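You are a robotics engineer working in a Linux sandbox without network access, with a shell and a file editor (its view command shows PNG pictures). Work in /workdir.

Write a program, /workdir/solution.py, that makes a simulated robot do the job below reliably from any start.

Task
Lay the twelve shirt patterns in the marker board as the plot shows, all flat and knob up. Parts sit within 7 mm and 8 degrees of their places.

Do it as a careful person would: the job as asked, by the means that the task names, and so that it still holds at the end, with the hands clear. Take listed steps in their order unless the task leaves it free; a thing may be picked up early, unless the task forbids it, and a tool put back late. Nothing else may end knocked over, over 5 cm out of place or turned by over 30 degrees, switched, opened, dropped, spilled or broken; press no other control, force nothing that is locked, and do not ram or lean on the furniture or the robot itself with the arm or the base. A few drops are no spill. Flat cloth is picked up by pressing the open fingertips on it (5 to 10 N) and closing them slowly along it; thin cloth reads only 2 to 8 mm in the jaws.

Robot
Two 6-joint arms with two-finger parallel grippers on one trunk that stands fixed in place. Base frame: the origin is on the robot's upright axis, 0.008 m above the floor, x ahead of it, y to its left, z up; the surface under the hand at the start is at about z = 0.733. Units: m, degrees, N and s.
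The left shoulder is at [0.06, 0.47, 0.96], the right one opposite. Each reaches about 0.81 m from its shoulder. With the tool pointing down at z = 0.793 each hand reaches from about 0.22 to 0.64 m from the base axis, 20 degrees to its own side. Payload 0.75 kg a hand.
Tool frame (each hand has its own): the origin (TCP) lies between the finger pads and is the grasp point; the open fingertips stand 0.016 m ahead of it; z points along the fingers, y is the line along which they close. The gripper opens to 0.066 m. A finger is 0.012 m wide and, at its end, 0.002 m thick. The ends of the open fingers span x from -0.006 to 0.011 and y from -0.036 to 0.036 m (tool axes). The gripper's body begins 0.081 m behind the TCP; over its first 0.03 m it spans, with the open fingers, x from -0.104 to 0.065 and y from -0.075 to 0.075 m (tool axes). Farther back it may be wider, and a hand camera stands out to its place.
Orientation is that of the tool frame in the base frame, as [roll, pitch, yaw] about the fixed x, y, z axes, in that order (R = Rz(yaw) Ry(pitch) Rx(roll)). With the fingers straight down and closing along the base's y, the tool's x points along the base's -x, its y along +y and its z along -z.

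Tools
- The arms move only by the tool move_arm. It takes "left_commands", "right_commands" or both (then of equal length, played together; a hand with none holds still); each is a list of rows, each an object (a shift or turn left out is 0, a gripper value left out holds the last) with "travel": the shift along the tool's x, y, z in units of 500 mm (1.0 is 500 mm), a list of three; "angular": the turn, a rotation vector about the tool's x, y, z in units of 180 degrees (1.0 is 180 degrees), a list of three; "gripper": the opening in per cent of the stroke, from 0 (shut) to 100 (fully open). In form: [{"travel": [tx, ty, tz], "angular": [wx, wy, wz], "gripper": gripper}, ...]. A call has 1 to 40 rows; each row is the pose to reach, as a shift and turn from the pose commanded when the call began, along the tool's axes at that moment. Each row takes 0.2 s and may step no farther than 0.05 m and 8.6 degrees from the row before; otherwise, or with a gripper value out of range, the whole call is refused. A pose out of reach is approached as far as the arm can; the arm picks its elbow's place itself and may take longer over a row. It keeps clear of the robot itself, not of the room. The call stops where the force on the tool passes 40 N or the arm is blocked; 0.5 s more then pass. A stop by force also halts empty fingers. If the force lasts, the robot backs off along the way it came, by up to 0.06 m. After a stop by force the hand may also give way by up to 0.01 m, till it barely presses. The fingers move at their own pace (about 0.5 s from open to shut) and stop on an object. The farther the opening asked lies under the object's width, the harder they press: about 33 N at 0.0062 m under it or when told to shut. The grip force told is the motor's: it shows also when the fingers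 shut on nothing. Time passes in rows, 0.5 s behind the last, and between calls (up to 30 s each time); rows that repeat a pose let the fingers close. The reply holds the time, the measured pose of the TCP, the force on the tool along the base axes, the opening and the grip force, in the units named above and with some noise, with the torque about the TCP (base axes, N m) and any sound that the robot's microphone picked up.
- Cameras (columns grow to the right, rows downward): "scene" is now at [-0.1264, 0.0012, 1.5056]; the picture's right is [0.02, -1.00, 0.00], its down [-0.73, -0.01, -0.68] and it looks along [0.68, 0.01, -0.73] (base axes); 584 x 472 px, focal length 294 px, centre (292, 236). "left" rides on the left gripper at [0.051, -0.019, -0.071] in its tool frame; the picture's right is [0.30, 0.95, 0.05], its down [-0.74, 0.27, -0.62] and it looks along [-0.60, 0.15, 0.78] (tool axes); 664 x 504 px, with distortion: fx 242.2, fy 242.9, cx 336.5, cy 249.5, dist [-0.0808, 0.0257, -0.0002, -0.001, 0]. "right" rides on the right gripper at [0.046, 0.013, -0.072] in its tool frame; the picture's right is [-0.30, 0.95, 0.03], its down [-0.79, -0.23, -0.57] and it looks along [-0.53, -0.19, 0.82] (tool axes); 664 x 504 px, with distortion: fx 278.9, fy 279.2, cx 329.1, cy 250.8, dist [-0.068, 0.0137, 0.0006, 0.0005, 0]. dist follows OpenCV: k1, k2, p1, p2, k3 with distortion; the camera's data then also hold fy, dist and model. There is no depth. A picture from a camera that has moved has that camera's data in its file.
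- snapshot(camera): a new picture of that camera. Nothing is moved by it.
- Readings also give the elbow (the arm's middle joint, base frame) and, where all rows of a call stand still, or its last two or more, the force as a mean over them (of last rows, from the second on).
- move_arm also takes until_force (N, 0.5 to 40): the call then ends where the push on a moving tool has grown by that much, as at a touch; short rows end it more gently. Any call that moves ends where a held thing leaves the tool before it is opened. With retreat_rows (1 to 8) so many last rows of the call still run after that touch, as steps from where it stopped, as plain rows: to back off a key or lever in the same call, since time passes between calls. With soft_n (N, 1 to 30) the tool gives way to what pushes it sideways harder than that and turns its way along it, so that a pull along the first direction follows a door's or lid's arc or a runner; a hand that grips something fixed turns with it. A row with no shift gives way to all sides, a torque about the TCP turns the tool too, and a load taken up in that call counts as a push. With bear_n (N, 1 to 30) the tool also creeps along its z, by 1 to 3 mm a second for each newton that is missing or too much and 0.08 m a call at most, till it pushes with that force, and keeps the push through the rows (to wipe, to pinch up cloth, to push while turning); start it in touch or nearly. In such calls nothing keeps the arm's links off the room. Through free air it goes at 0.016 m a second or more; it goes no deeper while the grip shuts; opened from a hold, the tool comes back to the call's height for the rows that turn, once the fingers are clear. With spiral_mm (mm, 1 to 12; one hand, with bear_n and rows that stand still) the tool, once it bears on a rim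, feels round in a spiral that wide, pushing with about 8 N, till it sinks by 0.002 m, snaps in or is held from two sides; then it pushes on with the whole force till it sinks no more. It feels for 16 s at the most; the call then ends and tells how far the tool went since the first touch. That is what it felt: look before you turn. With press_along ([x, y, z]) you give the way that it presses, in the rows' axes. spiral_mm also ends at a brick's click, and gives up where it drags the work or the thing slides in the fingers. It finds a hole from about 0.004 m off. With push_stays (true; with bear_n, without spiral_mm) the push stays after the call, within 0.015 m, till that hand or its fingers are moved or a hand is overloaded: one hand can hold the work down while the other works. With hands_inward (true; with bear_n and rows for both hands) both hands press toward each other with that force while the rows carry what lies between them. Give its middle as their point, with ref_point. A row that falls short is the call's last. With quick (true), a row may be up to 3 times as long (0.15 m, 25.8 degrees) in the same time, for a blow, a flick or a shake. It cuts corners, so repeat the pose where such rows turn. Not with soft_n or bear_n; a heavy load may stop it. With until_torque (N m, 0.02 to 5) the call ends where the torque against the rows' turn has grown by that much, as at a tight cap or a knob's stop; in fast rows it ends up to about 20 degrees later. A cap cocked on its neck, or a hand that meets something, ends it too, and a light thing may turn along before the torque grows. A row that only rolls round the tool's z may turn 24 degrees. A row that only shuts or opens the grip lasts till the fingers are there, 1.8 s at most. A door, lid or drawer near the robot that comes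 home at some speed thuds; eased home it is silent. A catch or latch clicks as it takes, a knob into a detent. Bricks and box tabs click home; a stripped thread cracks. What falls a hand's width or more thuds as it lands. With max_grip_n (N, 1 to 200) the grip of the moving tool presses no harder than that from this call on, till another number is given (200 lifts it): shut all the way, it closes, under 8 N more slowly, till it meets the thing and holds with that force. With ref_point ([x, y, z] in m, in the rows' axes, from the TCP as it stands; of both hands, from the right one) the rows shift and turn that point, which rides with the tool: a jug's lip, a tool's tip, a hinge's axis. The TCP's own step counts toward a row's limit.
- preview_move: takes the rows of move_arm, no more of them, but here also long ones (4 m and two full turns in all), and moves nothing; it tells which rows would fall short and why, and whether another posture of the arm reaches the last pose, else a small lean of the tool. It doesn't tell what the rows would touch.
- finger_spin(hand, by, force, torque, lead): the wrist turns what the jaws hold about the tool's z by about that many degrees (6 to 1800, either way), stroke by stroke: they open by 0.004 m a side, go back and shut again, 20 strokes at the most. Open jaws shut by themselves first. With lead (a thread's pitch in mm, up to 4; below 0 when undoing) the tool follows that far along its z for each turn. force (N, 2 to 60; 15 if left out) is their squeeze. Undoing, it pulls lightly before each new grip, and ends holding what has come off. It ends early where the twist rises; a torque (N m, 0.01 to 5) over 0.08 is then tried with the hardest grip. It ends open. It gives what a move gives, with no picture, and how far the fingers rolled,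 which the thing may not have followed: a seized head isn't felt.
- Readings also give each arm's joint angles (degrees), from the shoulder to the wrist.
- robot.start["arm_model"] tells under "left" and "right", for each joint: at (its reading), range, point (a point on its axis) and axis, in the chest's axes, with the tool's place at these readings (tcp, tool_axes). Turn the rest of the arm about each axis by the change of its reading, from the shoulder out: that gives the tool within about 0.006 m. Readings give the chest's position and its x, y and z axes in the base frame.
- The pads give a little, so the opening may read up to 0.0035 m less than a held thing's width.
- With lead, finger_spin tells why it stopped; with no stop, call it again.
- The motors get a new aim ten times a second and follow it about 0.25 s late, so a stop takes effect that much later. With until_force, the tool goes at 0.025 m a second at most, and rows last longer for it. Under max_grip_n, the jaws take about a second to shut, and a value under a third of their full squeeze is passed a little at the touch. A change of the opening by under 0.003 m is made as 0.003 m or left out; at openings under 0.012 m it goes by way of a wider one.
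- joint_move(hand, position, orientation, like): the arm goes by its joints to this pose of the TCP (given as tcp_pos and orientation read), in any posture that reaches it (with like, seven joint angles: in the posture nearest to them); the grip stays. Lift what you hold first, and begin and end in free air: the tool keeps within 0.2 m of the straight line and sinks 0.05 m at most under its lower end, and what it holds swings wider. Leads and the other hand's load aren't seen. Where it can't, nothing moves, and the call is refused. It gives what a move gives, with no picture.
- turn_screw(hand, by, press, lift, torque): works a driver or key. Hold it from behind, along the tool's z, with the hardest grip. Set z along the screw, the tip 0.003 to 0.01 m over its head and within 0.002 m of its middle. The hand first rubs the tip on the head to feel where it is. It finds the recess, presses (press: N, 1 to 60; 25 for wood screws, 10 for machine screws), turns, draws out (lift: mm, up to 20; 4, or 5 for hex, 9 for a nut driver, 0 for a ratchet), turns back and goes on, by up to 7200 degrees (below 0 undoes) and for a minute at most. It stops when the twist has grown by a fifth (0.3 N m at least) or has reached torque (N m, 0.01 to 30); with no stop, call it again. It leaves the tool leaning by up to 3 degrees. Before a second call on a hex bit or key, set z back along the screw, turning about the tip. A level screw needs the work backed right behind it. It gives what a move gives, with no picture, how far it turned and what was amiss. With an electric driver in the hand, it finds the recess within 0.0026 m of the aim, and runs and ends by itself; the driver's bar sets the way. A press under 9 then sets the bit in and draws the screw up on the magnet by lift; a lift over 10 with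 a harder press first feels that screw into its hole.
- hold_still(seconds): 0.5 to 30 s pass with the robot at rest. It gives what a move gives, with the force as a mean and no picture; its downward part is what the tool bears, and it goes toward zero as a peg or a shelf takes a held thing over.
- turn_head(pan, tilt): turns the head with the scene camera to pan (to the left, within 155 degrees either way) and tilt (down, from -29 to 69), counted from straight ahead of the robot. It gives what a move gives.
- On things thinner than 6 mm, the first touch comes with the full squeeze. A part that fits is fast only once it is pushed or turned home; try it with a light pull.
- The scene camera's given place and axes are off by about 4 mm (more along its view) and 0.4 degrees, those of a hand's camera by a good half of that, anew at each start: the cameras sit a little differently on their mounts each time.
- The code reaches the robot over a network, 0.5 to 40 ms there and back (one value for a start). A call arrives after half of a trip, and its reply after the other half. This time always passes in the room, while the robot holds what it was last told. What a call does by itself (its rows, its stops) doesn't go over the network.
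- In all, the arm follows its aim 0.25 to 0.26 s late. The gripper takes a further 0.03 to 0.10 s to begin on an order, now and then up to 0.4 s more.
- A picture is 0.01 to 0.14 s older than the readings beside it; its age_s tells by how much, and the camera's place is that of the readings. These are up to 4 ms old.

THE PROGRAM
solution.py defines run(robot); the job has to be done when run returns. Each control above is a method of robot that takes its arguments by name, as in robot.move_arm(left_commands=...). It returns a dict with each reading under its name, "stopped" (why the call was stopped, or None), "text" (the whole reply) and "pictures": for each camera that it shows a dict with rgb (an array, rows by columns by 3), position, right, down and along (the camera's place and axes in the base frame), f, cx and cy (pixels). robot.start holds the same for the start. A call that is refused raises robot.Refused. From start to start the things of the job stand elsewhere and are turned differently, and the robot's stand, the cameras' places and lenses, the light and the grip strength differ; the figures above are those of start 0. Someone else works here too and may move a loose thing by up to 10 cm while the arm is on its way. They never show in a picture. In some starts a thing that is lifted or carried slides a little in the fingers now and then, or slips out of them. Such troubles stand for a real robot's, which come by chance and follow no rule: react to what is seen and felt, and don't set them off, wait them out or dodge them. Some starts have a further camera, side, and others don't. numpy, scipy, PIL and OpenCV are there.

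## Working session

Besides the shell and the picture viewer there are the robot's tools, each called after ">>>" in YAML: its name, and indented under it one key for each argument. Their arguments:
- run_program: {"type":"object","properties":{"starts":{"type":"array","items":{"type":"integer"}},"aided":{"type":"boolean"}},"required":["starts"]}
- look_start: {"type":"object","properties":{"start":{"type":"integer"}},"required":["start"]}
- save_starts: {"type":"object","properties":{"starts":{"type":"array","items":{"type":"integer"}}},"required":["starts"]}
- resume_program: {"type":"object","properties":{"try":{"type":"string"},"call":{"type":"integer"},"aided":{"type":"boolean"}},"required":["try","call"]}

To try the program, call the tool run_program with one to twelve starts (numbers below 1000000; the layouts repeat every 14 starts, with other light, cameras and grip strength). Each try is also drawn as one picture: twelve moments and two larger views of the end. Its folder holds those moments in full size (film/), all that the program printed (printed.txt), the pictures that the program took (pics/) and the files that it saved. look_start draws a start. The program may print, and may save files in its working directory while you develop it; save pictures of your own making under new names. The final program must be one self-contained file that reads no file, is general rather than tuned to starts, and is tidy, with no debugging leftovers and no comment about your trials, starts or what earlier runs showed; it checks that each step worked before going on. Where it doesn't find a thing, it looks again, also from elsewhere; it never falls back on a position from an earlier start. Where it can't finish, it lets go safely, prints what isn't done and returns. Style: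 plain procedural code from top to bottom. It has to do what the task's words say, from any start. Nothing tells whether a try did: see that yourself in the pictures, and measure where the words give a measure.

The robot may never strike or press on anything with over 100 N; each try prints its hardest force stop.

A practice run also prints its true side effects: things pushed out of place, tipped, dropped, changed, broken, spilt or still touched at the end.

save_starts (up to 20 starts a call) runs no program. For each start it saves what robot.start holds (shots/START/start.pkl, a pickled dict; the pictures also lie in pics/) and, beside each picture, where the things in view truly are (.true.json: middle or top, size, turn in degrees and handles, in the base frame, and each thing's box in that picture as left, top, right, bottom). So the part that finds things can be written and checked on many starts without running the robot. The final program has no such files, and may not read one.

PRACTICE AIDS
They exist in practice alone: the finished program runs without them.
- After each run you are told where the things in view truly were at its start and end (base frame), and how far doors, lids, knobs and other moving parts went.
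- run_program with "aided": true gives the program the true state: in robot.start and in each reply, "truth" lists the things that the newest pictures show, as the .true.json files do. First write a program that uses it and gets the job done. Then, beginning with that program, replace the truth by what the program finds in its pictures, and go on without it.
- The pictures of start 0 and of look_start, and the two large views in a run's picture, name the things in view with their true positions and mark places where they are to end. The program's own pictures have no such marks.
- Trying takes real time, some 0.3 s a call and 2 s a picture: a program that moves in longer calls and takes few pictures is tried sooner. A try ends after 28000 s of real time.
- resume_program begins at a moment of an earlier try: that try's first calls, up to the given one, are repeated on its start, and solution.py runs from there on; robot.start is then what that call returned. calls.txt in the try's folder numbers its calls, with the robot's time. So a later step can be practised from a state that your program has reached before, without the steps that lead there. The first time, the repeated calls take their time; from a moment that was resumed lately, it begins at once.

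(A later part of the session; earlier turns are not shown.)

View /workdir/dev/m_a.png

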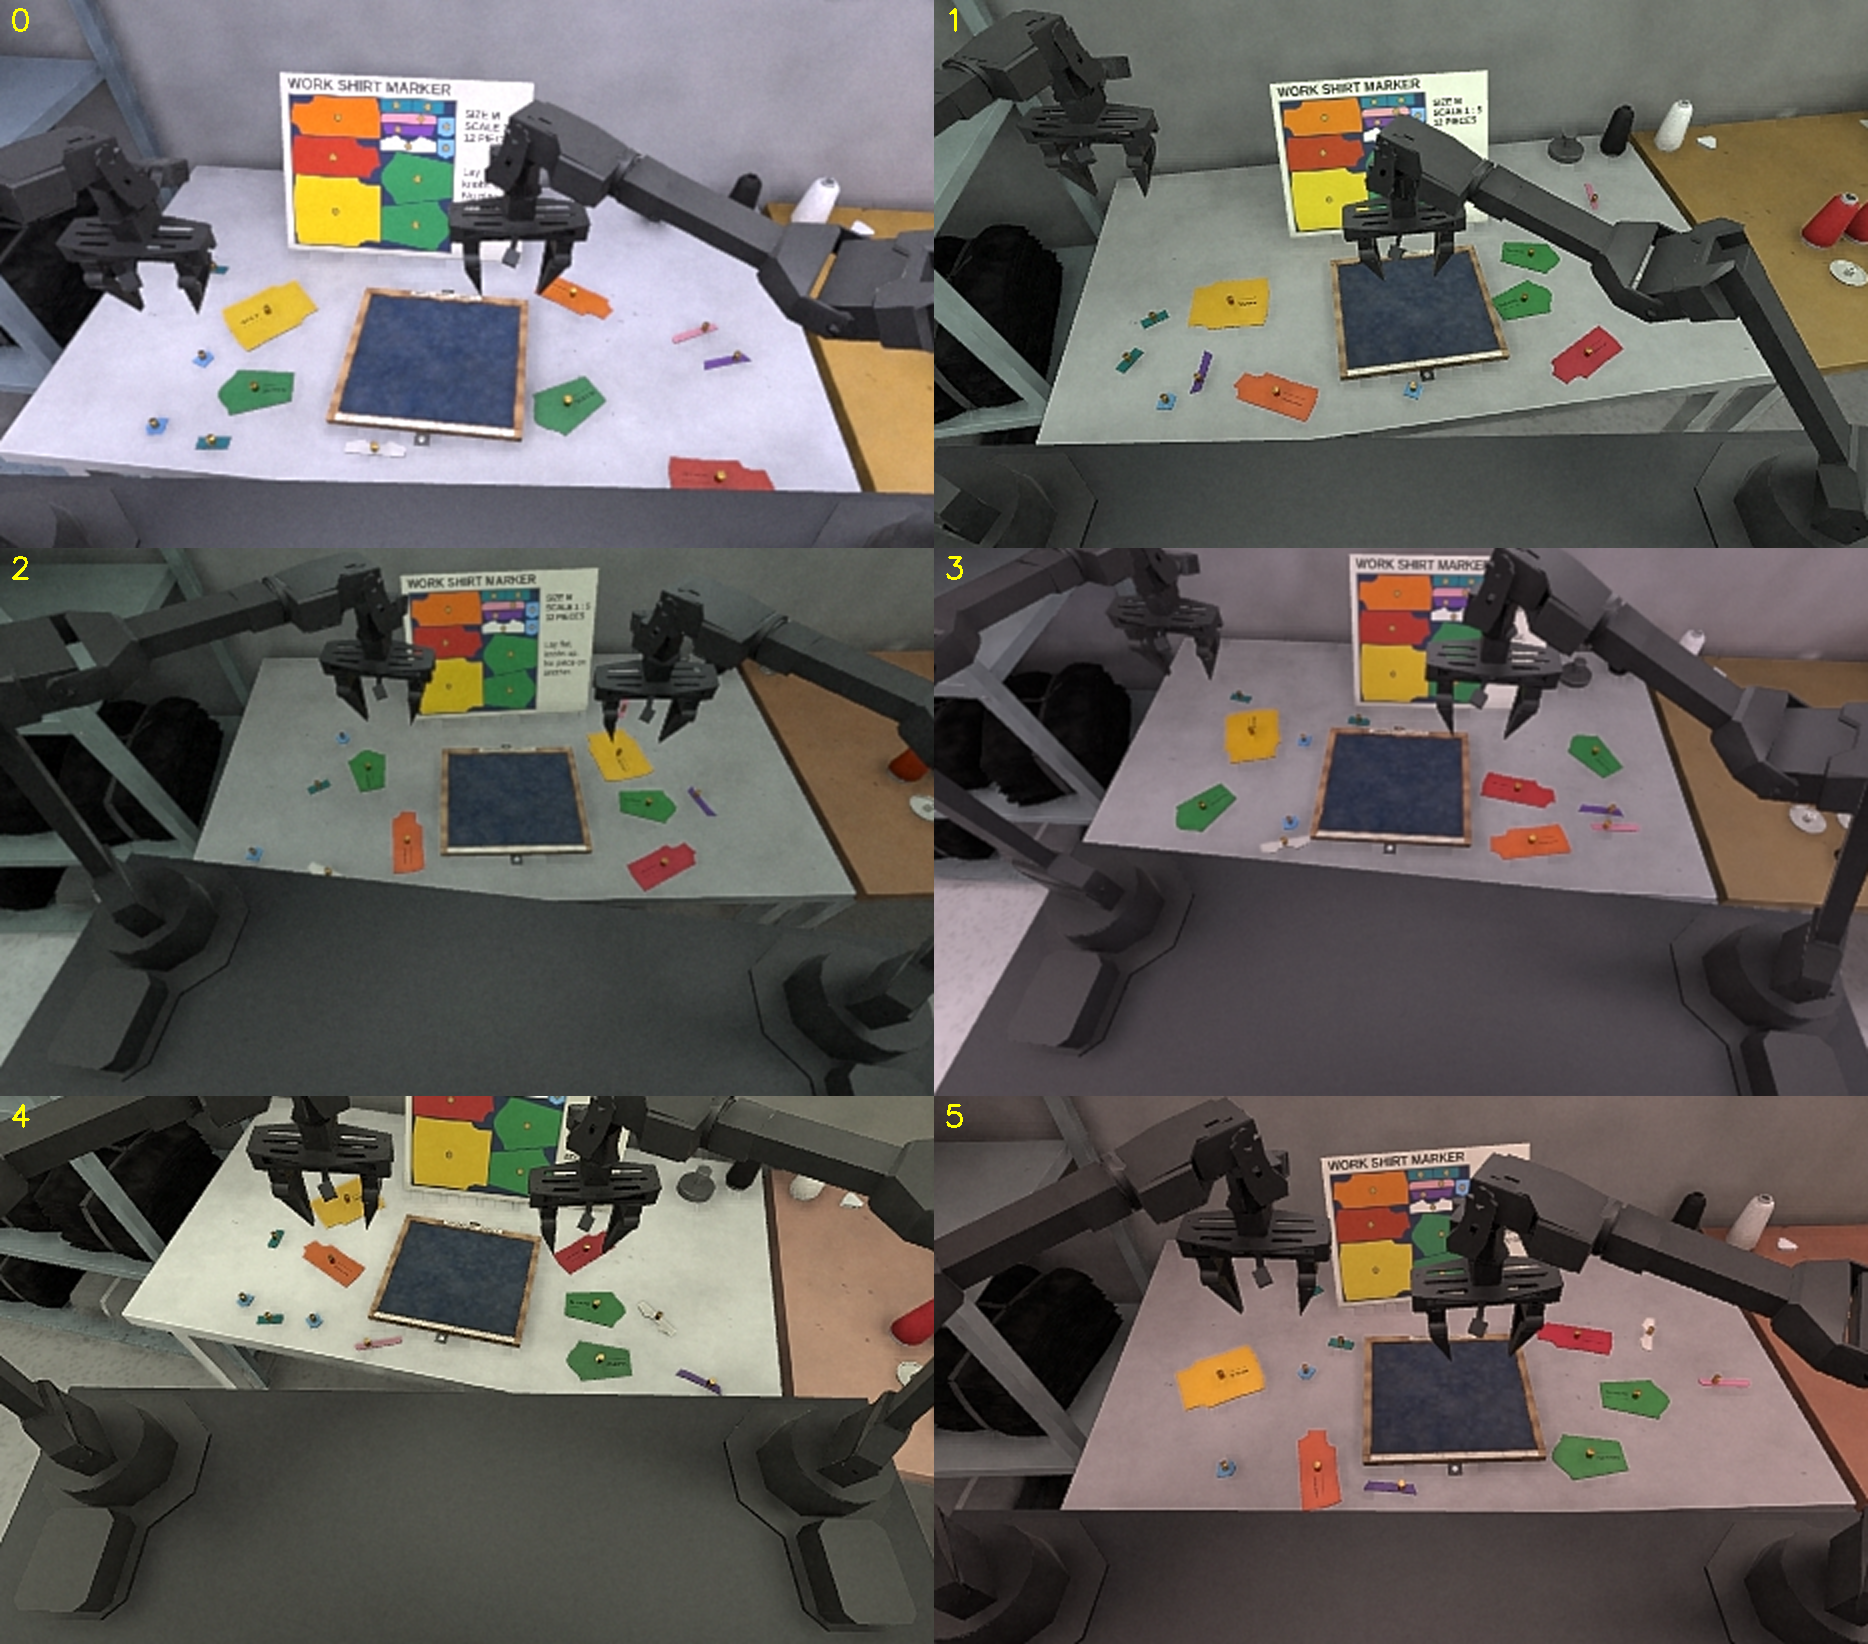

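View /workdir/dev/m_b.png

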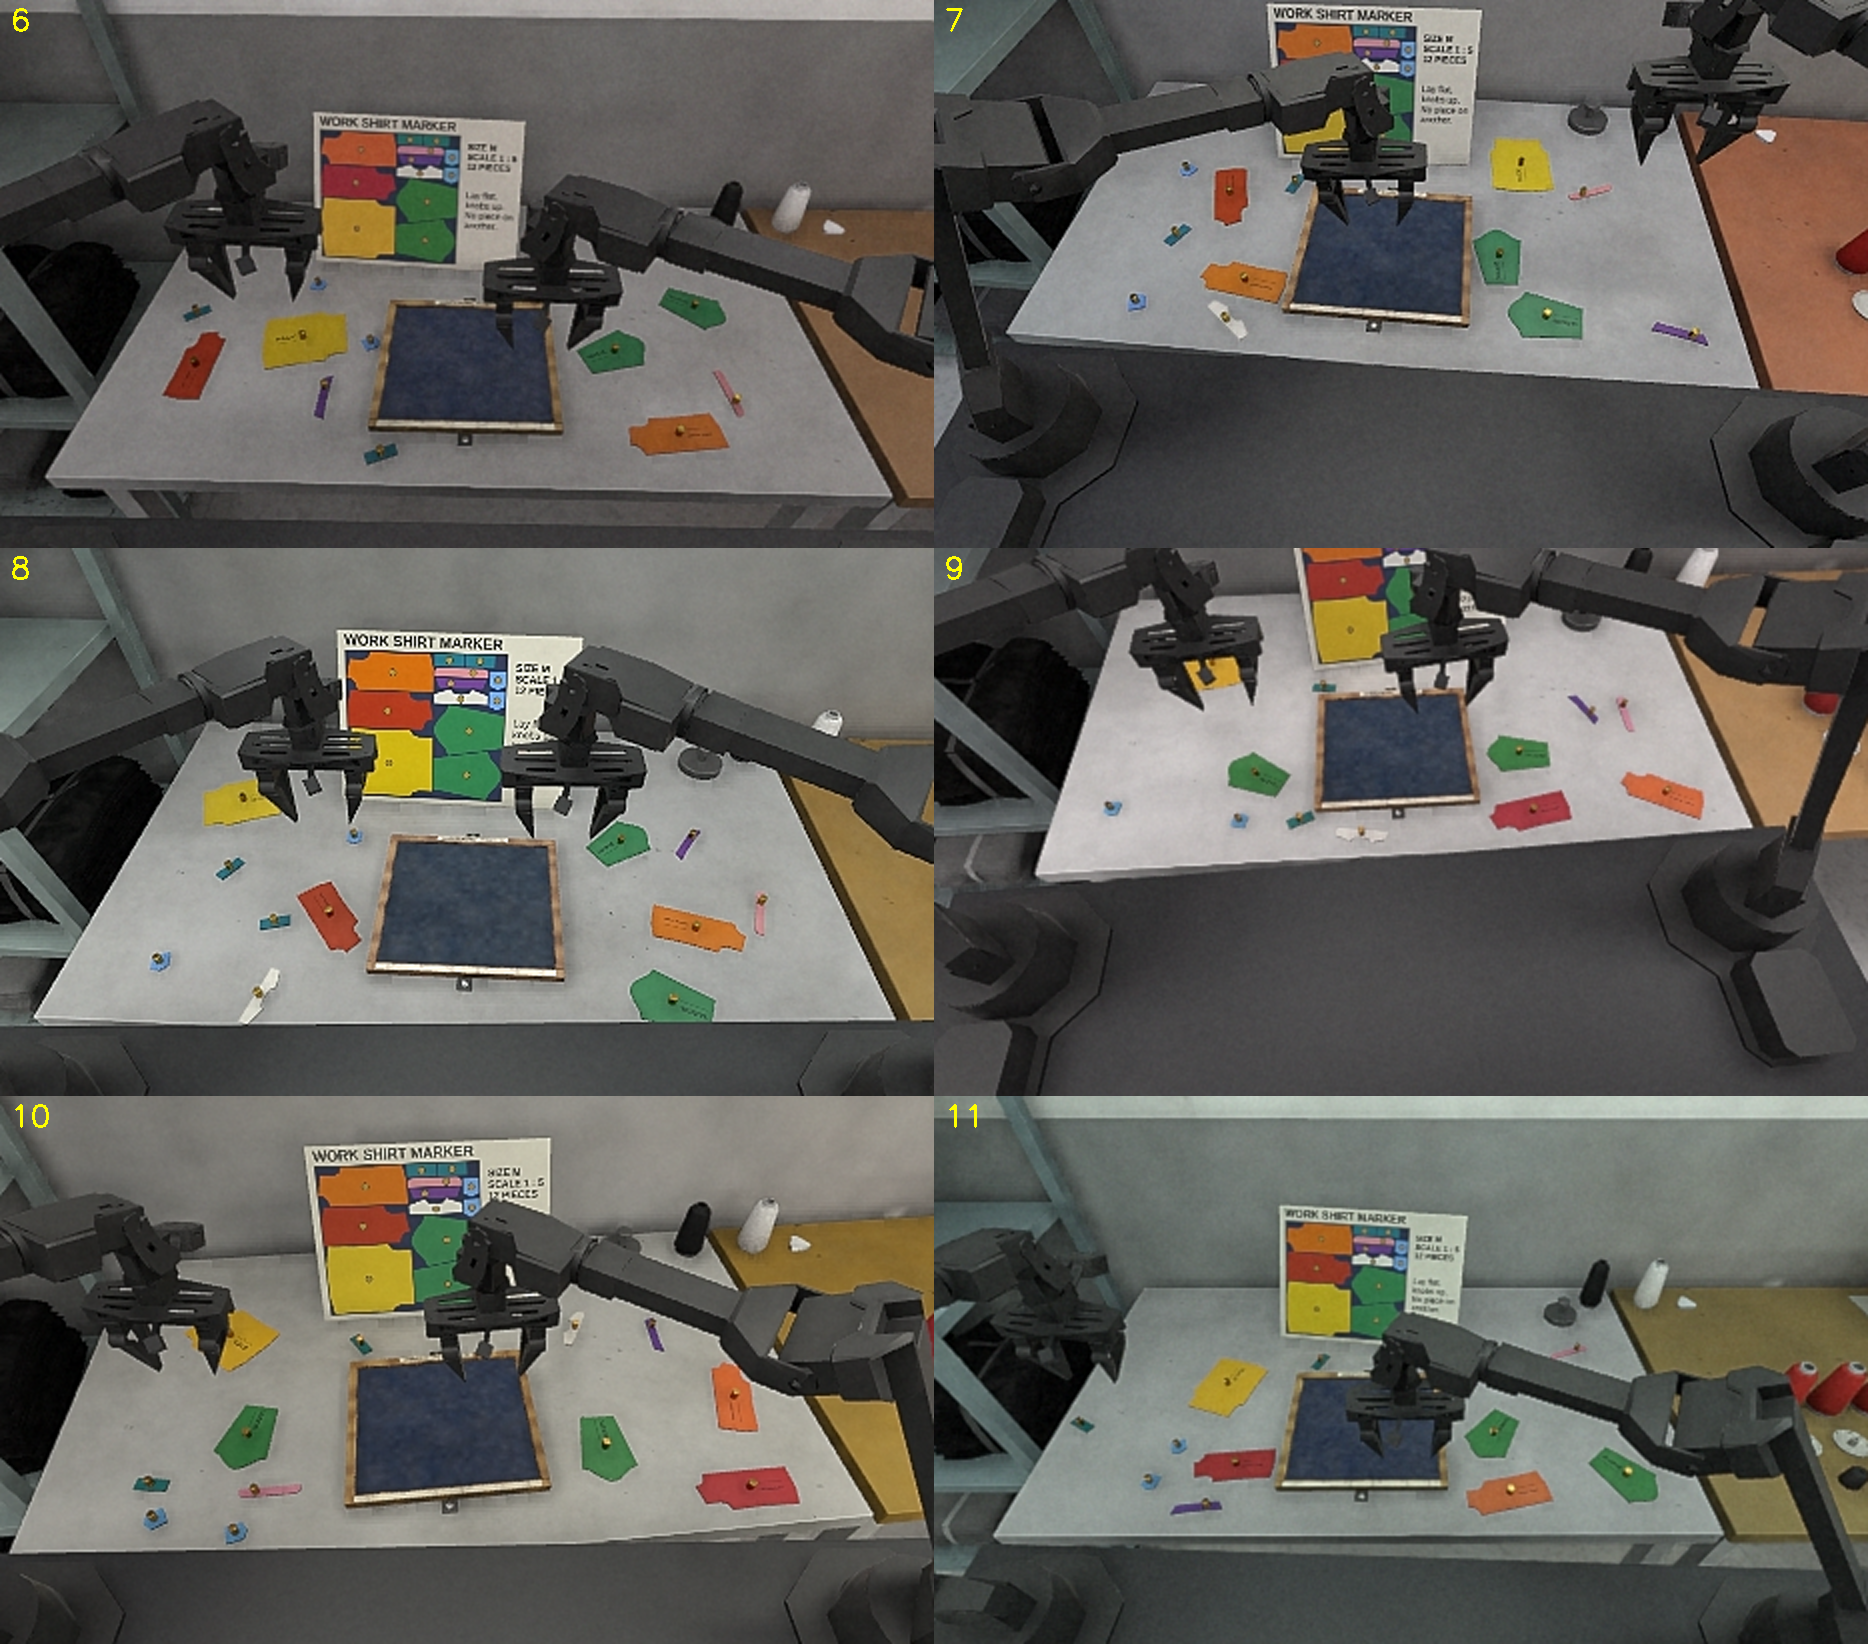

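```bash
cd /workdir && python3 - <<'E'
import pickle,numpy as np
from scipy.spatial.transform import Rotation as Ro
np.set_printoptions(precision=3,suppress=True,linewidth=200)
for s in range(14):
    d=pickle.load(open(f'shots/{s}/start.pkl','rb'))
    print(s,list(d['pictures']),d['head pan, tilt'],d['pictures']['scene']['f'],d['pictures']['scene']['position'])
    for h in ('left','right'):
        R=Ro.from_euler('xyz',d[h+'_orientation'],degrees=True).as_matrix();p=np.array(d[h+'_tcp_pos']);c=d['pictures'][h]
        print('   ',h,p,R.T@(c['position']-p),R.T@c['along'],R.T@c['right'],c['f'],c['rgb'].shape,c['dist'][:2])
E
cat > dev/lib0.py <<'E'
import numpy as np, pickle, time
from scipy.spatial.transform import Rotation as Ro
LOG=[]
S={}
def rec(tag,r):
    S['r']=r
    d={k:v for k,v in r.items() if k!='pictures'}
    d['tag']=tag
    LOG.append(d)
    return r
def snap(robot,cam,tag=''):
    t=time.time()
    r=robot.snapshot(camera=cam)
    d={k:v for k,v in r.items() if k!='pictures'}
    d['pictures']={c:dict(p) for c,p in r['pictures'].items()}
    d['tag']='snap '+tag; d['cam']=cam
    d['last']={k:v for k,v in S['r'].items() if k!='pictures'}
    LOG.append(d)
    return r
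def pose(h):
    r=S['r']
    return np.array(r[h+'_tcp_pos']),Ro.from_euler('xyz',r[h+'_orientation'],degrees=True).as_matrix()
def down(yaw=0,pitch=0):
    return Ro.from_euler('z',yaw,degrees=True).as_matrix()@Ro.from_euler('y',-pitch,degrees=True).as_matrix()@np.diag([-1.,1,-1])
def rel(robot,h,dp,dr=(0,0,0),grip=None,step=0.04,hold=0,tag='',**kw):
    p,R=pose(h)
    t=R.T@np.array(dp,float); w=R.T@np.array(dr,float)
    n=int(max(1,np.ceil(np.linalg.norm(t)/step),np.ceil(np.degrees(np.linalg.norm(w))/8)))
    rows=[{'travel':list(t*k/n/0.5),'angular':list(w*k/n/np.pi)} for k in range(1,n+1)]
    rows+= [dict(rows[-1]) for _ in range(hold)]
    if grip is not None:
        for r in rows: r['gripper']=grip
    r=rec(tag,robot.move_arm(**{h+'_commands':rows},**kw))
    LOG[-1]['cmd']=(h,t,w)
    return r
def goto(robot,h,P,Rt,**kw):
    p,R=pose(h)
    return rel(robot,h,np.array(P)-p,Ro.from_matrix(Rt@R.T).as_rotvec(),**kw)
def save():
    pickle.dump(LOG,open('log.pkl','wb'))
E
cat dev/lib0.py > solution.py; cat >> solution.py <<'E'
def run(robot):
    rec('start',robot.start)
    print([a for a in dir(robot) if not a.startswith('_')])
    t=time.time()
    r=goto(robot,'right',[0.35,-0.45,1.05],down())
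    print(time.time()-t, r['text'], list(r.keys()), list(r['pictures'].keys()))
    goto(robot,'left',[0.30,0.55,1.05],down())
    t=time.time()
    r=snap(robot,'scene'); print(time.time()-t,r['text'],list(r.keys()))
    for P,R in [([0.50,0.08,0.93],down()),([0.50,0.08,0.90],down(0,15)),([0.55,0.12,1.0],down(0,40)),([0.60,0.12,1.02],down(0,55)),([0.62,0.12,1.0],down(0,60))]:
        r=goto(robot,'left',P,R,hold=1)
        print(P,r['left_tcp_pos'],r['left_orientation'],r['stopped'])
        snap(robot,'left')
    goto(robot,'left',[0.45,0.08,0.95],down())
    for P,R in [([0.45,0.08,0.80],down()),([0.40,0.15,0.77],down()),([0.367,0.337,0.82],down()),([0.367,0.337,0.785],down())]:
        if P[1]>0.3 and P[2]>0.8: rel(robot,'left',[0,0,0.05])
        r=goto(robot,'left',P,R,hold=1)
        print(P,r['left_tcp_pos'],r['left_orientation'],r['stopped'])
        snap(robot,'left')
    rel(robot,'left',[0,0,0.01],grip=20,hold=3)
    snap(robot,'left')
    print('small steps')
    for ax in range(3):
        for d in [1]*8+[-1]*12+[1]*4:
            v=np.zeros(3); v[ax]=d*0.001
            r=rel(robot,'left',v)
            print(ax,d,r['left_tcp_pos'],r['left_orientation'],r['left_joint angles'],r['left_force'],r['clock'])
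    save()
E
```

```text
0 ['scene', 'right', 'left'] [0.9, 46.9] 294.1 [-0.126  0.001  1.506]
    left [0.319 0.357 0.999] [ 0.05  -0.02  -0.072] [-0.605  0.147  0.782] [0.302 0.952 0.055] 242.2 (504, 664, 3) [-0.081  0.026]
    right [ 0.349 -0.041  1.004] [ 0.046  0.012 -0.072] [-0.536 -0.194  0.821] [-0.302  0.953  0.028] 278.9 (504, 664, 3) [-0.068  0.014]
1 ['scene', 'right', 'left'] [-1.0, 49.7] 267.5 [-0.129 -0.001  1.502]
    left [0.443 0.368 1.052] [ 0.054 -0.012 -0.074] [-0.625  0.11   0.773] [0.179 0.984 0.004] 290.1 (504, 664, 3) [-0.009 -0.012]
    right [ 0.352 -0.013  0.974] [ 0.045  0.013 -0.07 ] [-0.528 -0.195  0.826] [-0.284  0.958  0.045] 235.7 (504, 664, 3) [-0.035  0.001]
2 ['scene', 'right', 'left'] [6.9, 56.5] 228.6 [-0.136  0.009  1.493]
    left [0.372 0.191 1.011] [ 0.053 -0.021 -0.073] [-0.638  0.146  0.756] [0.248 0.968 0.022] 238.5 (504, 664, 3) [-0.039  0.023]
    right [ 0.375 -0.18   1.01 ] [ 0.047  0.013 -0.071] [-0.571 -0.09   0.816] [-0.141  0.99   0.01 ] 266.7 (504, 664, 3) [-0.064  0.005]
3 ['scene', 'right', 'left'] [6.0, 59.2] 219.7 [-0.139  0.007  1.49 ]
    left [0.413 0.416 1.019] [ 0.047 -0.019 -0.072] [-0.532  0.131  0.837] [0.26  0.966 0.015] 245.6 (504, 664, 3) [-0.006  0.009]
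    right [ 0.285 -0.043  1.071] [ 0.05   0.007 -0.075] [-0.561 -0.114  0.82 ] [-0.185  0.983  0.01 ] 249.9 (504, 664, 3) [-0.006  0.   ]
4 ['scene', 'right', 'left'] [0.7, 62.3] 239.3 [-0.142  0.001  1.486]
    left [0.314 0.164 1.053] [ 0.054 -0.022 -0.074] [-0.552  0.189  0.812] [ 0.262  0.964 -0.046] 219.0 (504, 664, 3) [-0.034  0.007]
    right [ 0.321 -0.144  1.003] [ 0.052  0.013 -0.072] [-0.624 -0.129  0.771] [-0.307  0.948 -0.09 ] 297.3 (504, 664, 3) [-0.053 -0.002]
5 ['scene', 'right', 'left'] [0.4, 51.5] 270.7 [-0.131  0.001  1.499]
    left [0.317 0.156 1.078] [ 0.046 -0.014 -0.07 ] [-0.628  0.121  0.769] [ 0.186  0.982 -0.002] 271.1 (504, 664, 3) [-0.006 -0.005]
    right [ 0.277 -0.081  1.046] [ 0.05   0.012 -0.074] [-0.62  -0.231  0.75 ] [-0.232  0.967  0.107] 274.3 (504, 664, 3) [-0.082  0.028]
6 ['scene', 'right', 'left'] [1.0, 42.9] 285.6 [-0.123  0.001  1.511]
    left [0.34  0.244 1.063] [ 0.046 -0.012 -0.071] [-0.506  0.195  0.84 ] [ 0.261  0.963 -0.066] 257.6 (504, 664, 3) [-0.024  0.004]
    right [ 0.34  -0.09   0.991] [ 0.049  0.017 -0.069] [-0.609 -0.095  0.787] [-0.273  0.957 -0.096] 274.6 (504, 664, 3) [-0.012 -0.004]
7 ['scene', 'right', 'left'] [4.4, 55.5] 261.2 [-0.135  0.006  1.494]
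    left [0.342 0.084 0.965] [ 0.048 -0.015 -0.074] [-0.565  0.218  0.796] [ 0.279  0.958 -0.064] 251.1 (504, 664, 3) [-0.076  0.036]
    right [ 0.363 -0.279  1.072] [ 0.047  0.015 -0.075] [-0.586 -0.154  0.796] [-0.196  0.979  0.044] 213.0 (504, 664, 3) [-0.011  0.01 ]
8 ['scene', 'right', 'left'] [-0.2, 47.4] 287.1 [-0.127 -0.     1.505]
    left [0.376 0.181 1.006] [ 0.047 -0.009 -0.07 ] [-0.592  0.146  0.793] [0.262 0.965 0.018] 264.3 (504, 664, 3) [-0.04 -0.  ]
    right [ 0.335 -0.11   1.021] [ 0.049  0.009 -0.074] [-0.653 -0.108  0.749] [-0.158  0.987  0.005] 260.9 (504, 664, 3) [-0.042  0.01 ]
9 ['scene', 'right', 'left'] [-5.3, 61.0] 248.7 [-0.141 -0.006  1.487]
    left [0.368 0.198 0.986] [ 0.048 -0.016 -0.072] [-0.594  0.225  0.772] [ 0.333  0.943 -0.019] 287.8 (504, 664, 3) [-0.022 -0.01 ]
    right [ 0.338 -0.098  0.982] [ 0.055  0.01  -0.072] [-0.545 -0.137  0.827] [-0.277  0.961 -0.024] 254.5 (504, 664, 3) [-0.036  0.017]
10 ['scene', 'right', 'left'] [-0.9, 49.2] 295.7 [-0.129 -0.001  1.502]
    left [0.356 0.326 0.975] [ 0.051 -0.016 -0.072] [-0.626  0.182  0.758] [0.29  0.957 0.009] 233.0 (504, 664, 3) [-0.023  0.02 ]
    right [ 0.349 -0.042  0.963] [ 0.052  0.015 -0.07 ] [-0.594 -0.14   0.792] [-0.286  0.957 -0.046] 244.4 (504, 664, 3) [-0.02   0.006]
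11 ['scene', 'right', 'left'] [1.7, 45.6] 246.2 [-0.125  0.002  1.507]
    left [0.355 0.456 1.008] [ 0.044 -0.017 -0.073] [-0.586  0.212  0.782] [ 0.232  0.969 -0.088] 237.5 (504, 664, 3) [-0.054  0.012]
    right [0.287 0.01  0.94 ] [ 0.047  0.01  -0.069] [-0.519 -0.128  0.845] [-0.333  0.941 -0.062] 244.8 (504, 664, 3) [-0.028 -0.   ]
12 ['scene', 'right', 'left'] [2.8, 63.2] 218.2 [-0.144  0.003  1.485]
    left [0.331 0.123 1.045] [ 0.056 -0.011 -0.076] [-0.517  0.11   0.849] [ 0.162  0.986 -0.029] 270.5 (504, 664, 3) [-0.081  0.007]
    right [ 0.323 -0.141  0.989] [ 0.052  0.016 -0.074] [-0.631 -0.144  0.762] [-0.204  0.979  0.016] 280.1 (504, 664, 3) [-0.058  0.003]
13 ['scene', 'right', 'left'] [2.7, 56.2] 298.2 [-0.136  0.004  1.493]
    left [0.33  0.124 1.01 ] [ 0.053 -0.019 -0.076] [-0.58   0.217  0.786] [ 0.331  0.943 -0.016] 268.7 (504, 664, 3) [-0.038  0.004]
    right [ 0.319 -0.15   1.009] [ 0.048  0.01  -0.074] [-0.626 -0.155  0.764] [-0.24   0.971  0.001] 262.2 (504, 664, 3) [-0.029  0.006]
```

>>> run_program:
  starts: [0]
  aided: true

```text
start 0: the program ran to its end; ended at 75 s after 97 calls; force stops 0; side effects: none; picture: runs/003_start0/film.png
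truly, at the start (base frame, m): back pattern middle [0.524, 0.354, 0.742], turned -51.0 degrees; front pattern middle [0.236, -0.344, 0.742], turned -92.0 degrees; front pattern middle [0.57, -0.176, 0.742], turned -123.0 degrees; sleeve pattern middle [0.367, 0.337, 0.742], turned 97.0 degrees; sleeve pattern middle [0.35, -0.142, 0.742], turned 122.0 degrees; yoke pattern middle [0.274, 0.138, 0.742], turned -94.0 degrees; collar pattern middle [0.436, -0.407, 0.742], turned 104.0 degrees; collar stand pattern middle [0.494, -0.37, 0.742], turned -68.0 degrees; cuff pattern middle [0.627, 0.483, 0.742], turned -100.0 degrees; cuff pattern middle [0.276, 0.374, 0.742], turned 92.0 degrees; pocket pattern middle [0.425, 0.436, 0.742], turned 65.0 degrees; pocket pattern middle [0.301, 0.467, 0.742], turned -178.0 degrees
truly, at the end (base frame, m): back pattern middle [0.524, 0.354, 0.742], turned -51.0 degrees; front pattern middle [0.236, -0.344, 0.742], turned -92.0 degrees; front pattern middle [0.57, -0.176, 0.742], turned -123.0 degrees; sleeve pattern middle [0.367, 0.337, 0.742], turned 97.0 degrees; sleeve pattern middle [0.35, -0.142, 0.742], turned 122.0 degrees; yoke pattern middle [0.274, 0.138, 0.742], turned -94.0 degrees; collar pattern middle [0.436, -0.407, 0.742], turned 104.0 degrees; collar stand pattern middle [0.494, -0.37, 0.742], turned -68.0 degrees; cuff pattern middle [0.627, 0.483, 0.742], turned -100.0 degrees; cuff pattern middle [0.276, 0.374, 0.742], turned 92.0 degrees; pocket pattern middle [0.425, 0.436, 0.742], turned 65.0 degrees; pocket pattern middle [0.301, 0.467, 0.742], turned -178.0 degrees; overlock thread cone middle [0.413, -0.78, 0.791], turned -95.0 degrees; marker plot middle [0.769, 0.13, 0.873], turned -94.0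 degrees
23.7, 17.0, 0.0, 124.2, 0.0, 38.8, 23.8] [1.0, -1.0, -4.4] 60.0
2 1 [0.3645, 0.3368, 0.7968] [-180.0, 0.0, -179.8] [23.7, 16.9, 0.0, 124.2, 0.0, 39.0, 23.8] [1.8, -1.1, -4.5] 60.7
2 1 [0.3645, 0.3365, 0.7973] [-180.0, 0.0, -179.8] [23.7, 16.7, 0.0, 124.2, 0.0, 39.1, 23.8] [2.0, -0.2, -4.4] 61.4
2 1 [0.3642, 0.3367, 0.7986] [-180.0, 0.0, -179.8] [23.7, 16.6, 0.0, 124.2, 0.0, 39.3, 23.8] [0.8, -0.6, -4.1] 62.2
2 1 [0.3641, 0.3368, 0.7995] [-180.0, 0.0, -179.8] [23.7, 16.4, 0.0, 124.2, 0.0, 39.5, 23.8] [1.0, -1.0, -3.8] 62.9
2 1 [0.3637, 0.3369, 0.8013] [179.9, 0.0, -179.8] [23.7, 16.1, 0.0, 124.2, 0.0, 39.8, 23.8] [0.8, -0.9, -3.8] 63.6
2 -1 [0.3637, 0.3369, 0.8013] [179.9, -0.1, -179.8] [23.7, 16.1, 0.0, 124.2, 0.0, 39.8, 23.8] [-0.3, -0.3, -2.3] 64.3
2 -1 [0.3637, 0.3369, 0.8013] [179.9, -0.1, -179.8] [23.7, 16.1, 0.0, 124.2, 0.0, 39.8, 23.8] [-0.7, 0.1, -2.0] 65.0
2 -1 [0.3646, 0.3367, 0.8013] [180.0, 0.1, -179.8] [23.7, 16.1, 0.0, 124.2, 0.0, 39.6, 23.8] [-0.4, -0.1, -0.6] 65.8
2 -1 [0.3653, 0.3365, 0.8012] [-179.9, 0.3, -179.8] [23.7, 16.1, 0.0, 124.2, 0.0, 39.4, 23.8] [-0.8, -0.6, 0.0] 66.5
2 -1 [0.3658, 0.3361, 0.8013] [-179.8, 0.5, -179.8] [23.7, 16.1, 0.0, 124.2, 0.0, 39.2, 23.8] [-0.3, 0.6, -0.2] 67.2
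2 -1 [0.3663, 0.3359, 0.8013] [-179.8, 0.6, -179.8] [23.6, 16.1, 0.0, 124.2, 0.0, 39.1, 23.8] [-1.5, 0.1, 0.6] 67.9
2 -1 [0.367, 0.3359, 0.8012] [-179.7, 0.8, -179.8] [23.6, 16.1, 0.0, 124.2, 0.0, 38.9, 23.8] [-0.9, 0.4, 1.7] 68.7
2 -1 [0.367, 0.3357, 0.8006] [-179.7, 0.8, -179.8] [23.6, 16.2, 0.0, 124.2, 0.0, 38.8, 23.8] [-3.0, 0.6, 2.2] 69.4
2 -1 [0.367, 0.3356, 0.7998] [-179.7, 0.8, -179.8] [23.6, 16.3, 0.0, 124.2, 0.0, 38.6, 23.8] [-2.3, 0.3, 2.5] 70.1
2 -1 [0.3673, 0.3355, 0.799] [-179.7, 0.8, -179.8] [23.6, 16.5, 0.0, 124.2, 0.0, 38.5, 23.8] [-2.7, 0.4, 1.6] 70.8
2 -1 [0.3679, 0.3361, 0.7987] [-179.6, 0.9, -179.8] [23.5, 16.6, 0.0, 124.2, 0.0, 38.3, 23.7] [-0.7, -0.2, 1.6] 71.5
2 -1 [0.3681, 0.3357, 0.7975] [-179.6, 0.9, -179.8] [23.5, 16.8, 0.0, 124.2, 0.0, 38.1, 23.7] [-2.0, 1.0, 3.1] 72.3
2 1 [0.3681, 0.3357, 0.7975] [-179.6, 0.9, -179.8] [23.5, 16.8, 0.0, 124.2, 0.0, 38.1, 23.7] [-2.7, 0.2, 1.1] 73.0
2 1 [0.3681, 0.3357, 0.7975] [-179.6, 0.9, -179.8] [23.5, 16.8, 0.0, 124.2, 0.0, 38.1, 23.7] [-1.3, -0.1, -0.3] 73.7
2 1 [0.3674, 0.3361, 0.7974] [-179.7, 0.8, -179.8] [23.5, 16.8, 0.0, 124.2, 0.0, 38.2, 23.7] [-0.2, 1.6, -0.4] 74.4
2 1 [0.367, 0.3363, 0.7974] [-179.7, 0.7, -179.8] [23.5, 16.8, 0.0, 124.2, 0.0, 38.4, 23.7] [0.5, 0.1, -1.0] 75.2
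```

```bash
cd /workdir; ls runs/003_start0 runs/003_start0/pics | head -60; cut -c1-260 runs/003_start0/printed.txt | head -120
```

```text
runs/003_start0:
calls.txt
film
film.png
log.pkl
pics
printed.txt
solution.py

runs/003_start0/pics:
000_left.json
000_left.png
000_right.json
000_right.png
000_scene.json
000_scene.png
003_scene.json
003_scene.png
005_left.json
005_left.png
007_left.json
007_left.png
010_left.json
010_left.png
012_left.json
012_left.png
014_left.json
014_left.png
018_left.json
018_left.png
020_left.json
020_left.png
023_left.json
023_left.png
026_left.json
026_left.png
028_left.json
028_left.png
['Refused', 'start']
1.384756088256836 clock: 2.8
left_tcp_pos: [0.3183, 0.3572, 0.9993]
left_orientation: [179.8, -0.8, 180.0]
left_force: [-2.0, 0.3, -0.5]
left_torque: [0.01, -0.12, 0.02]
left_width: 0.0659
left_gripper_force: 0.0
left_joint angles: [23.5, -12.7, 0.0, 115.6, 0.2, 78.0, 23.4]
left_elbow: [0.053, 0.473, 1.2661]
right_tcp_pos: [0.3524, -0.4513, 1.0468]
right_orientation: [179.4, 0.1, 179.9]
right_force: [5.0, 0.2, 1.1]
right_torque: [-0.07, -0.17, -0.02]
right_width: 0.0659
right_gripper_force: 0.1
right_joint angles: [3.3, -12.5, 0.0, 106.1, 0.6, 86.3, 3.3]
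right_elbow: [0.0531, -0.4701, 1.2662]
right joints allow a turn about the tool's z of: [170.0, -170.0]
chest position: [0.0002, 0.0, 0.9599]
chest axes: [[1.0, 0.0, 0.0], [0.0, 1.0, 0.0], [0.0, 0.0, 1.0]]
head pan, tilt: [0.9, 46.9] ['stopped', 'text', 'clock', 'left_tcp_pos', 'left_orientation', 'left_force', 'left_torque', 'left_width', 'left_gripper_force', 'left_joint angles', 'left_elbow', 'right_tcp_pos', 'right_orientation', 'right_force', 'right_torque'
0.44228219985961914 taken ['stopped', 'text', 'taken', 'truth', 'pictures']
[0.5, 0.08, 0.93] [0.5, 0.0935, 0.932] [179.6, 0.0, -180.0] None
[0.5, 0.08, 0.9] [0.498, 0.0801, 0.8834] [178.6, 13.9, 179.6] None
[0.55, 0.12, 1.0] [0.5481, 0.12, 1.0025] [-179.4, 40.0, -179.4] None
[0.6, 0.12, 1.02] [0.5977, 0.1221, 1.0356] [-178.3, 56.0, -178.5] None
[0.62, 0.12, 1.0] [0.6204, 0.119, 1.004] [-179.9, 60.4, 179.9] None
[0.45, 0.08, 0.8] [0.4514, 0.0776, 0.8033] [180.0, 0.2, -179.9] None
[0.4, 0.15, 0.77] [0.3952, 0.1501, 0.7589] [179.6, -0.9, -179.9] None
[0.367, 0.337, 0.82] [0.3707, 0.3332, 0.8251] [-178.9, 0.3, 179.9] None
[0.367, 0.337, 0.785] [0.3713, 0.3357, 0.7929] [-179.4, 1.1, -179.8] None
small steps
0 1 [0.368, 0.3379, 0.7951] [-179.9, 0.2, -179.6] [23.2, 17.4, 0.0, 123.8, 0.0, 38.6, 23.6] [1.0, 0.1, -4.2] 23.9
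0 1 [0.368, 0.3379, 0.7951] [-179.9, 0.2, -179.6] [23.2, 17.4, 0.0, 123.8, 0.0, 38.6, 23.6] [1.3, -0.8, -2.8] 24.6
0 1 [0.368, 0.3379, 0.7951] [-179.9, 0.2, -179.6] [23.2, 17.4, 0.0, 123.8, 0.0, 38.6, 23.6] [-1.0, -0.4, -1.9] 25.3
0 1 [0.3687, 0.3374, 0.7954] [-179.9, 0.2, -179.6] [23.2, 17.4, 0.0, 123.6, 0.0, 38.8, 23.6] [-0.7, 0.7, -2.6] 26.1
0 1 [0.3699, 0.3368, 0.7962] [-179.9, 0.4, -179.6] [23.2, 17.4, 0.0, 123.4, 0.0, 38.8, 23.6] [-2.1, -0.1, -1.0] 26.8
0 1 [0.3714, 0.3363, 0.7969] [-179.8, 0.5, -179.8] [23.2, 17.4, 0.0, 123.2, 0.0, 38.9, 23.4] [-3.4, 1.2, -1.2] 27.5
0 1 [0.3718, 0.3366, 0.7974] [-179.8, 0.5, -179.8] [23.1, 17.4, 0.0, 123.1, 0.0, 39.0, 23.3] [-3.1, 1.2, -0.7] 28.2
0 1 [0.3736, 0.3361, 0.7982] [-179.7, 0.7, -179.8] [23.1, 17.4, 0.0, 122.8, 0.0, 39.1, 23.3] [-3.3, 1.2, -0.3] 28.9
0 -1 [0.3736, 0.3361, 0.7982] [-179.7, 0.7, -179.8] [23.1, 17.4, 0.0, 122.8, 0.0, 39.1, 23.3] [-1.5, 0.7, -0.3] 29.7
0 -1 [0.3736, 0.3361, 0.7982] [-179.7, 0.7, -179.8] [23.1, 17.4, 0.0, 122.8, 0.0, 39.1, 23.3] [1.1, -0.9, -1.0] 30.4
0 -1 [0.3736, 0.3361, 0.7982] [-179.7, 0.7, -179.8] [23.1, 17.4, 0.0, 122.8, 0.0, 39.1, 23.3] [2.2, -1.3, -0.3] 31.1
0 -1 [0.3728, 0.3363, 0.7977] [-179.7, 0.6, -179.8] [23.1, 17.4, 0.0, 122.9, 0.0, 39.0, 23.3] [3.2, -1.3, -0.3] 31.8
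0 -1 [0.3727, 0.3363, 0.7976] [-179.8, 0.6, -179.8] [23.1, 17.4, 0.0, 123.0, 0.0, 39.0, 23.3] [2.4, -2.9, -1.0] 32.6
0 -1 [0.3709, 0.3373, 0.7964] [-179.8, 0.4, -179.6] [23.1, 17.4, 0.0, 123.3, 0.0, 38.9, 23.5] [4.5, -1.0, -1.4] 33.3
0 -1 [0.3692, 0.3378, 0.7959] [-179.9, 0.2, -179.6] [23.1, 17.4, 0.0, 123.5, 0.0, 38.9, 23.5] [4.6, -1.7, -2.2] 34.0
0 -1 [0.3688, 0.3376, 0.7954] [-179.9, 0.3, -179.6] [23.2, 17.4, 0.0, 123.7, 0.0, 38.7, 23.6] [4.8, -1.4, -1.7] 34.7
0 -1 [0.368, 0.3373, 0.7951] [-179.9, 0.2, -179.6] [23.3, 17.4, 0.0, 123.8, 0.0, 38.7, 23.7] [5.3, -2.4, -3.3] 35.4
0 -1 [0.3664, 0.3376, 0.7944] [-180.0, 0.1, -179.6] [23.4, 17.3, 0.0, 124.1, 0.0, 38.5, 23.7] [5.8, -1.5, -3.6] 36.2
0 -1 [0.365, 0.3378, 0.7952] [-180.0, 0.1, -179.6] [23.5, 17.1, 0.0, 124.3, 0.0, 38.5, 23.8] [4.7, -1.9, -2.8] 36.9
0 -1 [0.3641, 0.3375, 0.7947] [-180.0, 0.1, -179.6] [23.6, 17.0, 0.0, 124.5, 0.0, 38.4, 23.9] [5.5, -1.9, -3.0] 37.6
0 1 [0.3641, 0.3375, 0.7947] [-180.0, 0.1, -179.6] [23.6, 17.0, 0.0, 124.5, 0.0, 38.4, 23.9] [2.9, -2.4, -3.5] 38.3
0 1 [0.3641, 0.3375, 0.7947] [-180.0, 0.1, -179.6] [23.6, 17.0, 0.0, 124.5, 0.0, 38.4, 23.9] [1.5, -0.7, -4.3] 39.0
0 1 [0.3641, 0.3375, 0.7947] [-180.0, 0.1, -179.6] [23.6, 17.0, 0.0, 124.5, 0.0, 38.4, 23.9] [-0.7, 0.0, -3.3] 39.8
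0 1 [0.3645, 0.3373, 0.795] [-180.0, 0.1, -179.6] [23.6, 17.0, 0.0, 124.4, 0.0, 38.5, 23.9] [-1.3, -0.1, -3.2] 40.5
1 1 [0.3646, 0.3373, 0.7951] [180.0, 0.1, -179.7] [23.6, 17.0, 0.0, 124.4, 0.0, 38.5, 23.8] [0.5, -0.9, -2.5] 41.2
1 1 [0.3648, 0.3379, 0.7953] [180.0, 0.1, -179.8] [23.4, 17.0, 0.0, 124.4, 0.0, 38.5, 23.6] [1.5, -0.6, -1.9] 41.9
1 1 [0.3651, 0.3387, 0.7952] [180.0, 0.1, -179.8] [23.3, 17.0, 0.0, 124.4, 0.0, 38.5, 23.5] [0.6, -0.7, -2.8] 42.7
1 1 [0.3655, 0.3395, 0.7952] [180.0, 0.1, -179.8] [23.2, 17.0, 0.0, 124.4, 0.0, 38.5, 23.4] [2.5, -1.6, -2.4] 43.4
1 1 [0.366, 0.3409, 0.7952] [180.0, 0.1, -179.8] [22.9, 17.0, 0.0, 124.4, 0.0, 38.5, 23.0] [2.6, -2.9, -2.5] 44.1
1 1 [0.3666, 0.3422, 0.7953] [180.0, 0.1, -179.8] [22.6, 17.0, 0.0, 124.4, 0.0, 38.5, 22.8] [2.7, -1.7, -2.3] 44.8
1 1 [0.3668, 0.343, 0.7951] [180.0, 0.1, -179.8] [22.5, 17.0, 0.0, 124.4, 0.0, 38.4, 22.6] [5.2, -2.4, -3.1] 45.5
1 1 [0.3669, 0.3436, 0.795] [-180.0, 0.1, -179.9] [22.4, 17.0, 0.0, 124.5, 0.0, 38.4, 22.5] [5.1, -2.8, -3.8] 46.3
1 -1 [0.3669, 0.3436, 0.795] [-180.0, 0.1, -179.9] [22.4, 17.0, 0.0, 124.5, 0.0, 38.4, 22.5] [4.1, -1.5, -3.0] 47.0
1 -1 [0.3669, 0.3436, 0.795] [-180.0, 0.1, -179.9] [22.4, 17.0, 0.0, 124.5, 0.0, 38.4, 22.5] [4.4, -2.2, -2.1] 47.7
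1 -1 [0.3667, 0.3429, 0.795] [180.0, 0.1, -179.7] [22.5, 17.0, 0.0, 124.5, 0.0, 38.4, 22.8] [2.0, -1.1, -2.3] 48.4
1 -1 [0.3665, 0.3424, 0.795] [180.0, 0.1, -179.7] [22.6, 17.0, 0.0, 124.5, 0.0, 38.4, 22.9] [1.1, -1.2, -2.6] 49.2
1 -1 [0.3661, 0.3421, 0.7951] [180.0, 0.1, -179.7] [22.7, 17.0, 0.0, 124.5, 0.0, 38.4, 23.0] [0.7, -0.3, -2.7] 49.9
1 -1 [0.3658, 0.3411, 0.7951] [180.0, 0.1, -179.6] [22.9, 17.0, 0.0, 124.5, 0.0, 38.4, 23.2] [-0.9, 0.4, -3.2] 50.6
1 -1 [0.3656, 0.3399, 0.795] [180.0, 0.1, -179.6] [23.1, 17.0, 0.0, 124.5, 0.0, 38.4, 23.4] [1.0, 0.2, -1.9] 51.3
1 -1 [0.3649, 0.3391, 0.7948] [180.0, 0.1, -179.6] [23.2, 17.0, 0.0, 124.5, 0.0, 38.4, 23.6] [-0.7, 0.0, -1.8] 52.0
1 -1 [0.3653, 0.3381, 0.7951] [-179.9, 0.2, -179.6] [23.4, 17.0, 0.0, 124.4, 0.0, 38.4, 23.7] [-1.3, 0.5, -2.3] 52.8
1 -1 [0.3658, 0.3369, 0.7957] [-179.9, 0.3, -179.6] [23.5, 17.0, 0.0, 124.2, 0.0, 38.5, 23.8] [-2.0, 1.3, -2.2] 53.5
1 -1 [0.3655, 0.3358, 0.7957] [-179.9, 0.3, -179.7] [23.7, 17.0, 0.0, 124.2, 0.0, 38.5, 24.0] [-1.8, 0.2, -2.2] 54.2
1 -1 [0.3651, 0.3348, 0.7958] [-179.9, 0.3, -179.7] [23.9, 17.0, 0.0, 124.2, 0.0, 38.5, 24.2] [-2.0, 1.6, -1.7] 54.9
1 1 [0.3653, 0.3348, 0.7959] [-179.9, 0.3, -179.7] [23.9, 17.0, 0.0, 124.2, 0.0, 38.5, 24.2] [-1.9, -0.2, -1.7] 55.7
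1 1 [0.3653, 0.3348, 0.7959] [-179.9, 0.3, -179.7] [23.9, 17.0, 0.0, 124.2, 0.0, 38.5, 24.1] [-2.3, 0.0, -0.8] 56.4
1 1 [0.3655, 0.3352, 0.7959] [-179.9, 0.3, -179.8] [23.8, 17.0, 0.0, 124.2, 0.0, 38.5, 24.0] [-0.4, 0.2, -2.1] 57.1
1 1 [0.3655, 0.3352, 0.7959] [-179.9, 0.3, -179.8] [23.8, 17.0, 0.0, 124.2, 0.0, 38.5, 24.0] [0.2, -0.8, -2.4] 57.8
2 1 [0.3657, 0.336, 0.7959] [-179.9, 0.3, -179.8] [23.7, 17.0, 0.0, 124.2, 0.0, 38.5, 23.8] [2.0, -1.4, -3.4] 58.5
2 1 [0.3652, 0.3363, 0.7959] [-180.0, 0.2, -179.8] [23.7, 17.0, 0.0, 124.2, 0.0, 38.6, 23.8] [0.3, -0.8, -4.1] 59.3
2 1 [0.365, 0.3367, 0.7959] [-180.0, 0.1, -179.8] [23.7, 17.0, 0.0, 124.2, 0.0, 38.8, 23.8] [1.0, -1.0, -4.4] 60.0
2 1 [0.3645, 0.3368, 0.7968] [-180.0, 0.0, -179.8] [23.7, 16.9, 0.0, 124.2, 0.0, 39.0, 23.8] [1.8, -1.1, -4.5] 60.7
2 1 [0.3645, 0.3365, 0.7973] [-180.0, 0.0, -179.8] [23.7, 16.7, 0.0, 124.2, 0.0, 39.1, 23.8] [2.0, -0.2, -4.4] 61.4
2 1 [0.3642, 0.3367, 0.7986] [-180.0, 0.0, -179.8] [23.7, 16.6, 0.0, 124.2, 0.0, 39.3, 23.8] [0.8, -0.6, -4.1] 62.2
2 1 [0.3641, 0.3368, 0.7995] [-180.0, 0.0, -179.8] [23.7, 16.4, 0.0, 124.2, 0.0, 39.5, 23.8] [1.0, -1.0, -3.8] 62.9
2 1 [0.3637, 0.3369, 0.8013] [179.9, 0.0, -179.8] [23.7, 16.1, 0.0, 124.2, 0.0, 39.8, 23.8] [0.8, -0.9, -3.8] 63.6
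2 -1 [0.3637, 0.3369, 0.8013] [179.9, -0.1, -179.8] [23.7, 16.1, 0.0, 124.2, 0.0, 39.8, 23.8] [-0.3, -0.3, -2.3] 64.3
2 -1 [0.3637, 0.3369, 0.8013] [179.9, -0.1, -179.8] [23.7, 16.1, 0.0, 124.2, 0.0, 39.8, 23.8] [-0.7, 0.1, -2.0] 65.0
2 -1 [0.3646, 0.3367, 0.8013] [180.0, 0.1, -179.8] [23.7, 16.1, 0.0, 124.2, 0.0, 39.6, 23.8] [-0.4, -0.1, -0.6] 65.8
2 -1 [0.3653, 0.3365, 0.8012] [-179.9, 0.3, -179.8] [23.7, 16.1, 0.0, 124.2, 0.0, 39.4, 23.8] [-0.8, -0.6, 0.0] 66.5
2 -1 [0.3658, 0.3361, 0.8013] [-179.8, 0.5, -179.8] [23.7, 16.1, 0.0, 124.2, 0.0, 39.2, 23.8] [-0.3, 0.6, -0.2] 67.2
2 -1 [0.3663, 0.3359, 0.8013] [-179.8, 0.6, -179.8] [23.6, 16.1, 0.0, 124.2, 0.0, 39.1, 23.8] [-1.5, 0.1, 0.6] 67.9
2 -1 [0.367, 0.3359, 0.8012] [-179.7, 0.8, -179.8] [23.6, 16.1, 0.0, 124.2, 0.0, 38.9, 23.8] [-0.9, 0.4, 1.7] 68.7
2 -1 [0.367, 0.3357, 0.8006] [-179.7, 0.8, -179.8] [23.6, 16.2, 0.0, 124.2, 0.0, 38.8, 23.8] [-3.0, 0.6, 2.2] 69.4
2 -1 [0.367, 0.3356, 0.7998] [-179.7, 0.8, -179.8] [23.6, 16.3, 0.0, 124.2, 0.0, 38.6, 23.8] [-2.3, 0.3, 2.5] 70.1
2 -1 [0.3673, 0.3355, 0.799] [-179.7, 0.8, -179.8] [23.6, 16.5, 0.0, 124.2, 0.0, 38.5, 23.8] [-2.7, 0.4, 1.6] 70.8
2 -1 [0.3679, 0.3361, 0.7987] [-179.6, 0.9, -179.8] [23.5, 16.6, 0.0, 124.2, 0.0, 38.3, 23.7] [-0.7, -0.2, 1.6] 71.5
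2 -1 [0.3681, 0.3357, 0.7975] [-179.6, 0.9, -179.8] [23.5, 16.8, 0.0, 124.2, 0.0, 38.1, 23.7] [-2.0, 1.0, 3.1] 72.3
2 1 [0.3681, 0.3357, 0.7975] [-179.6, 0.9, -179.8] [23.5, 16.8, 0.0, 124.2, 0.0, 38.1, 23.7] [-2.7, 0.2, 1.1] 73.0
2 1 [0.3681, 0.3357, 0.7975] [-179.6, 0.9, -179.8] [23.5, 16.8, 0.0, 124.2, 0.0, 38.1, 23.7] [-1.3, -0.1, -0.3] 73.7
2 1 [0.3674, 0.3361, 0.7974] [-179.7, 0.8, -179.8] [23.5, 16.8, 0.0, 124.2, 0.0, 38.2, 23.7] [-0.2, 1.6, -0.4] 74.4
2 1 [0.367, 0.3363, 0.7974] [-179.7, 0.7, -179.8] [23.5, 16.8, 0.0, 124.2, 0.0, 38.4, 23.7] [0.5, 0.1, -1.0] 75.2
```

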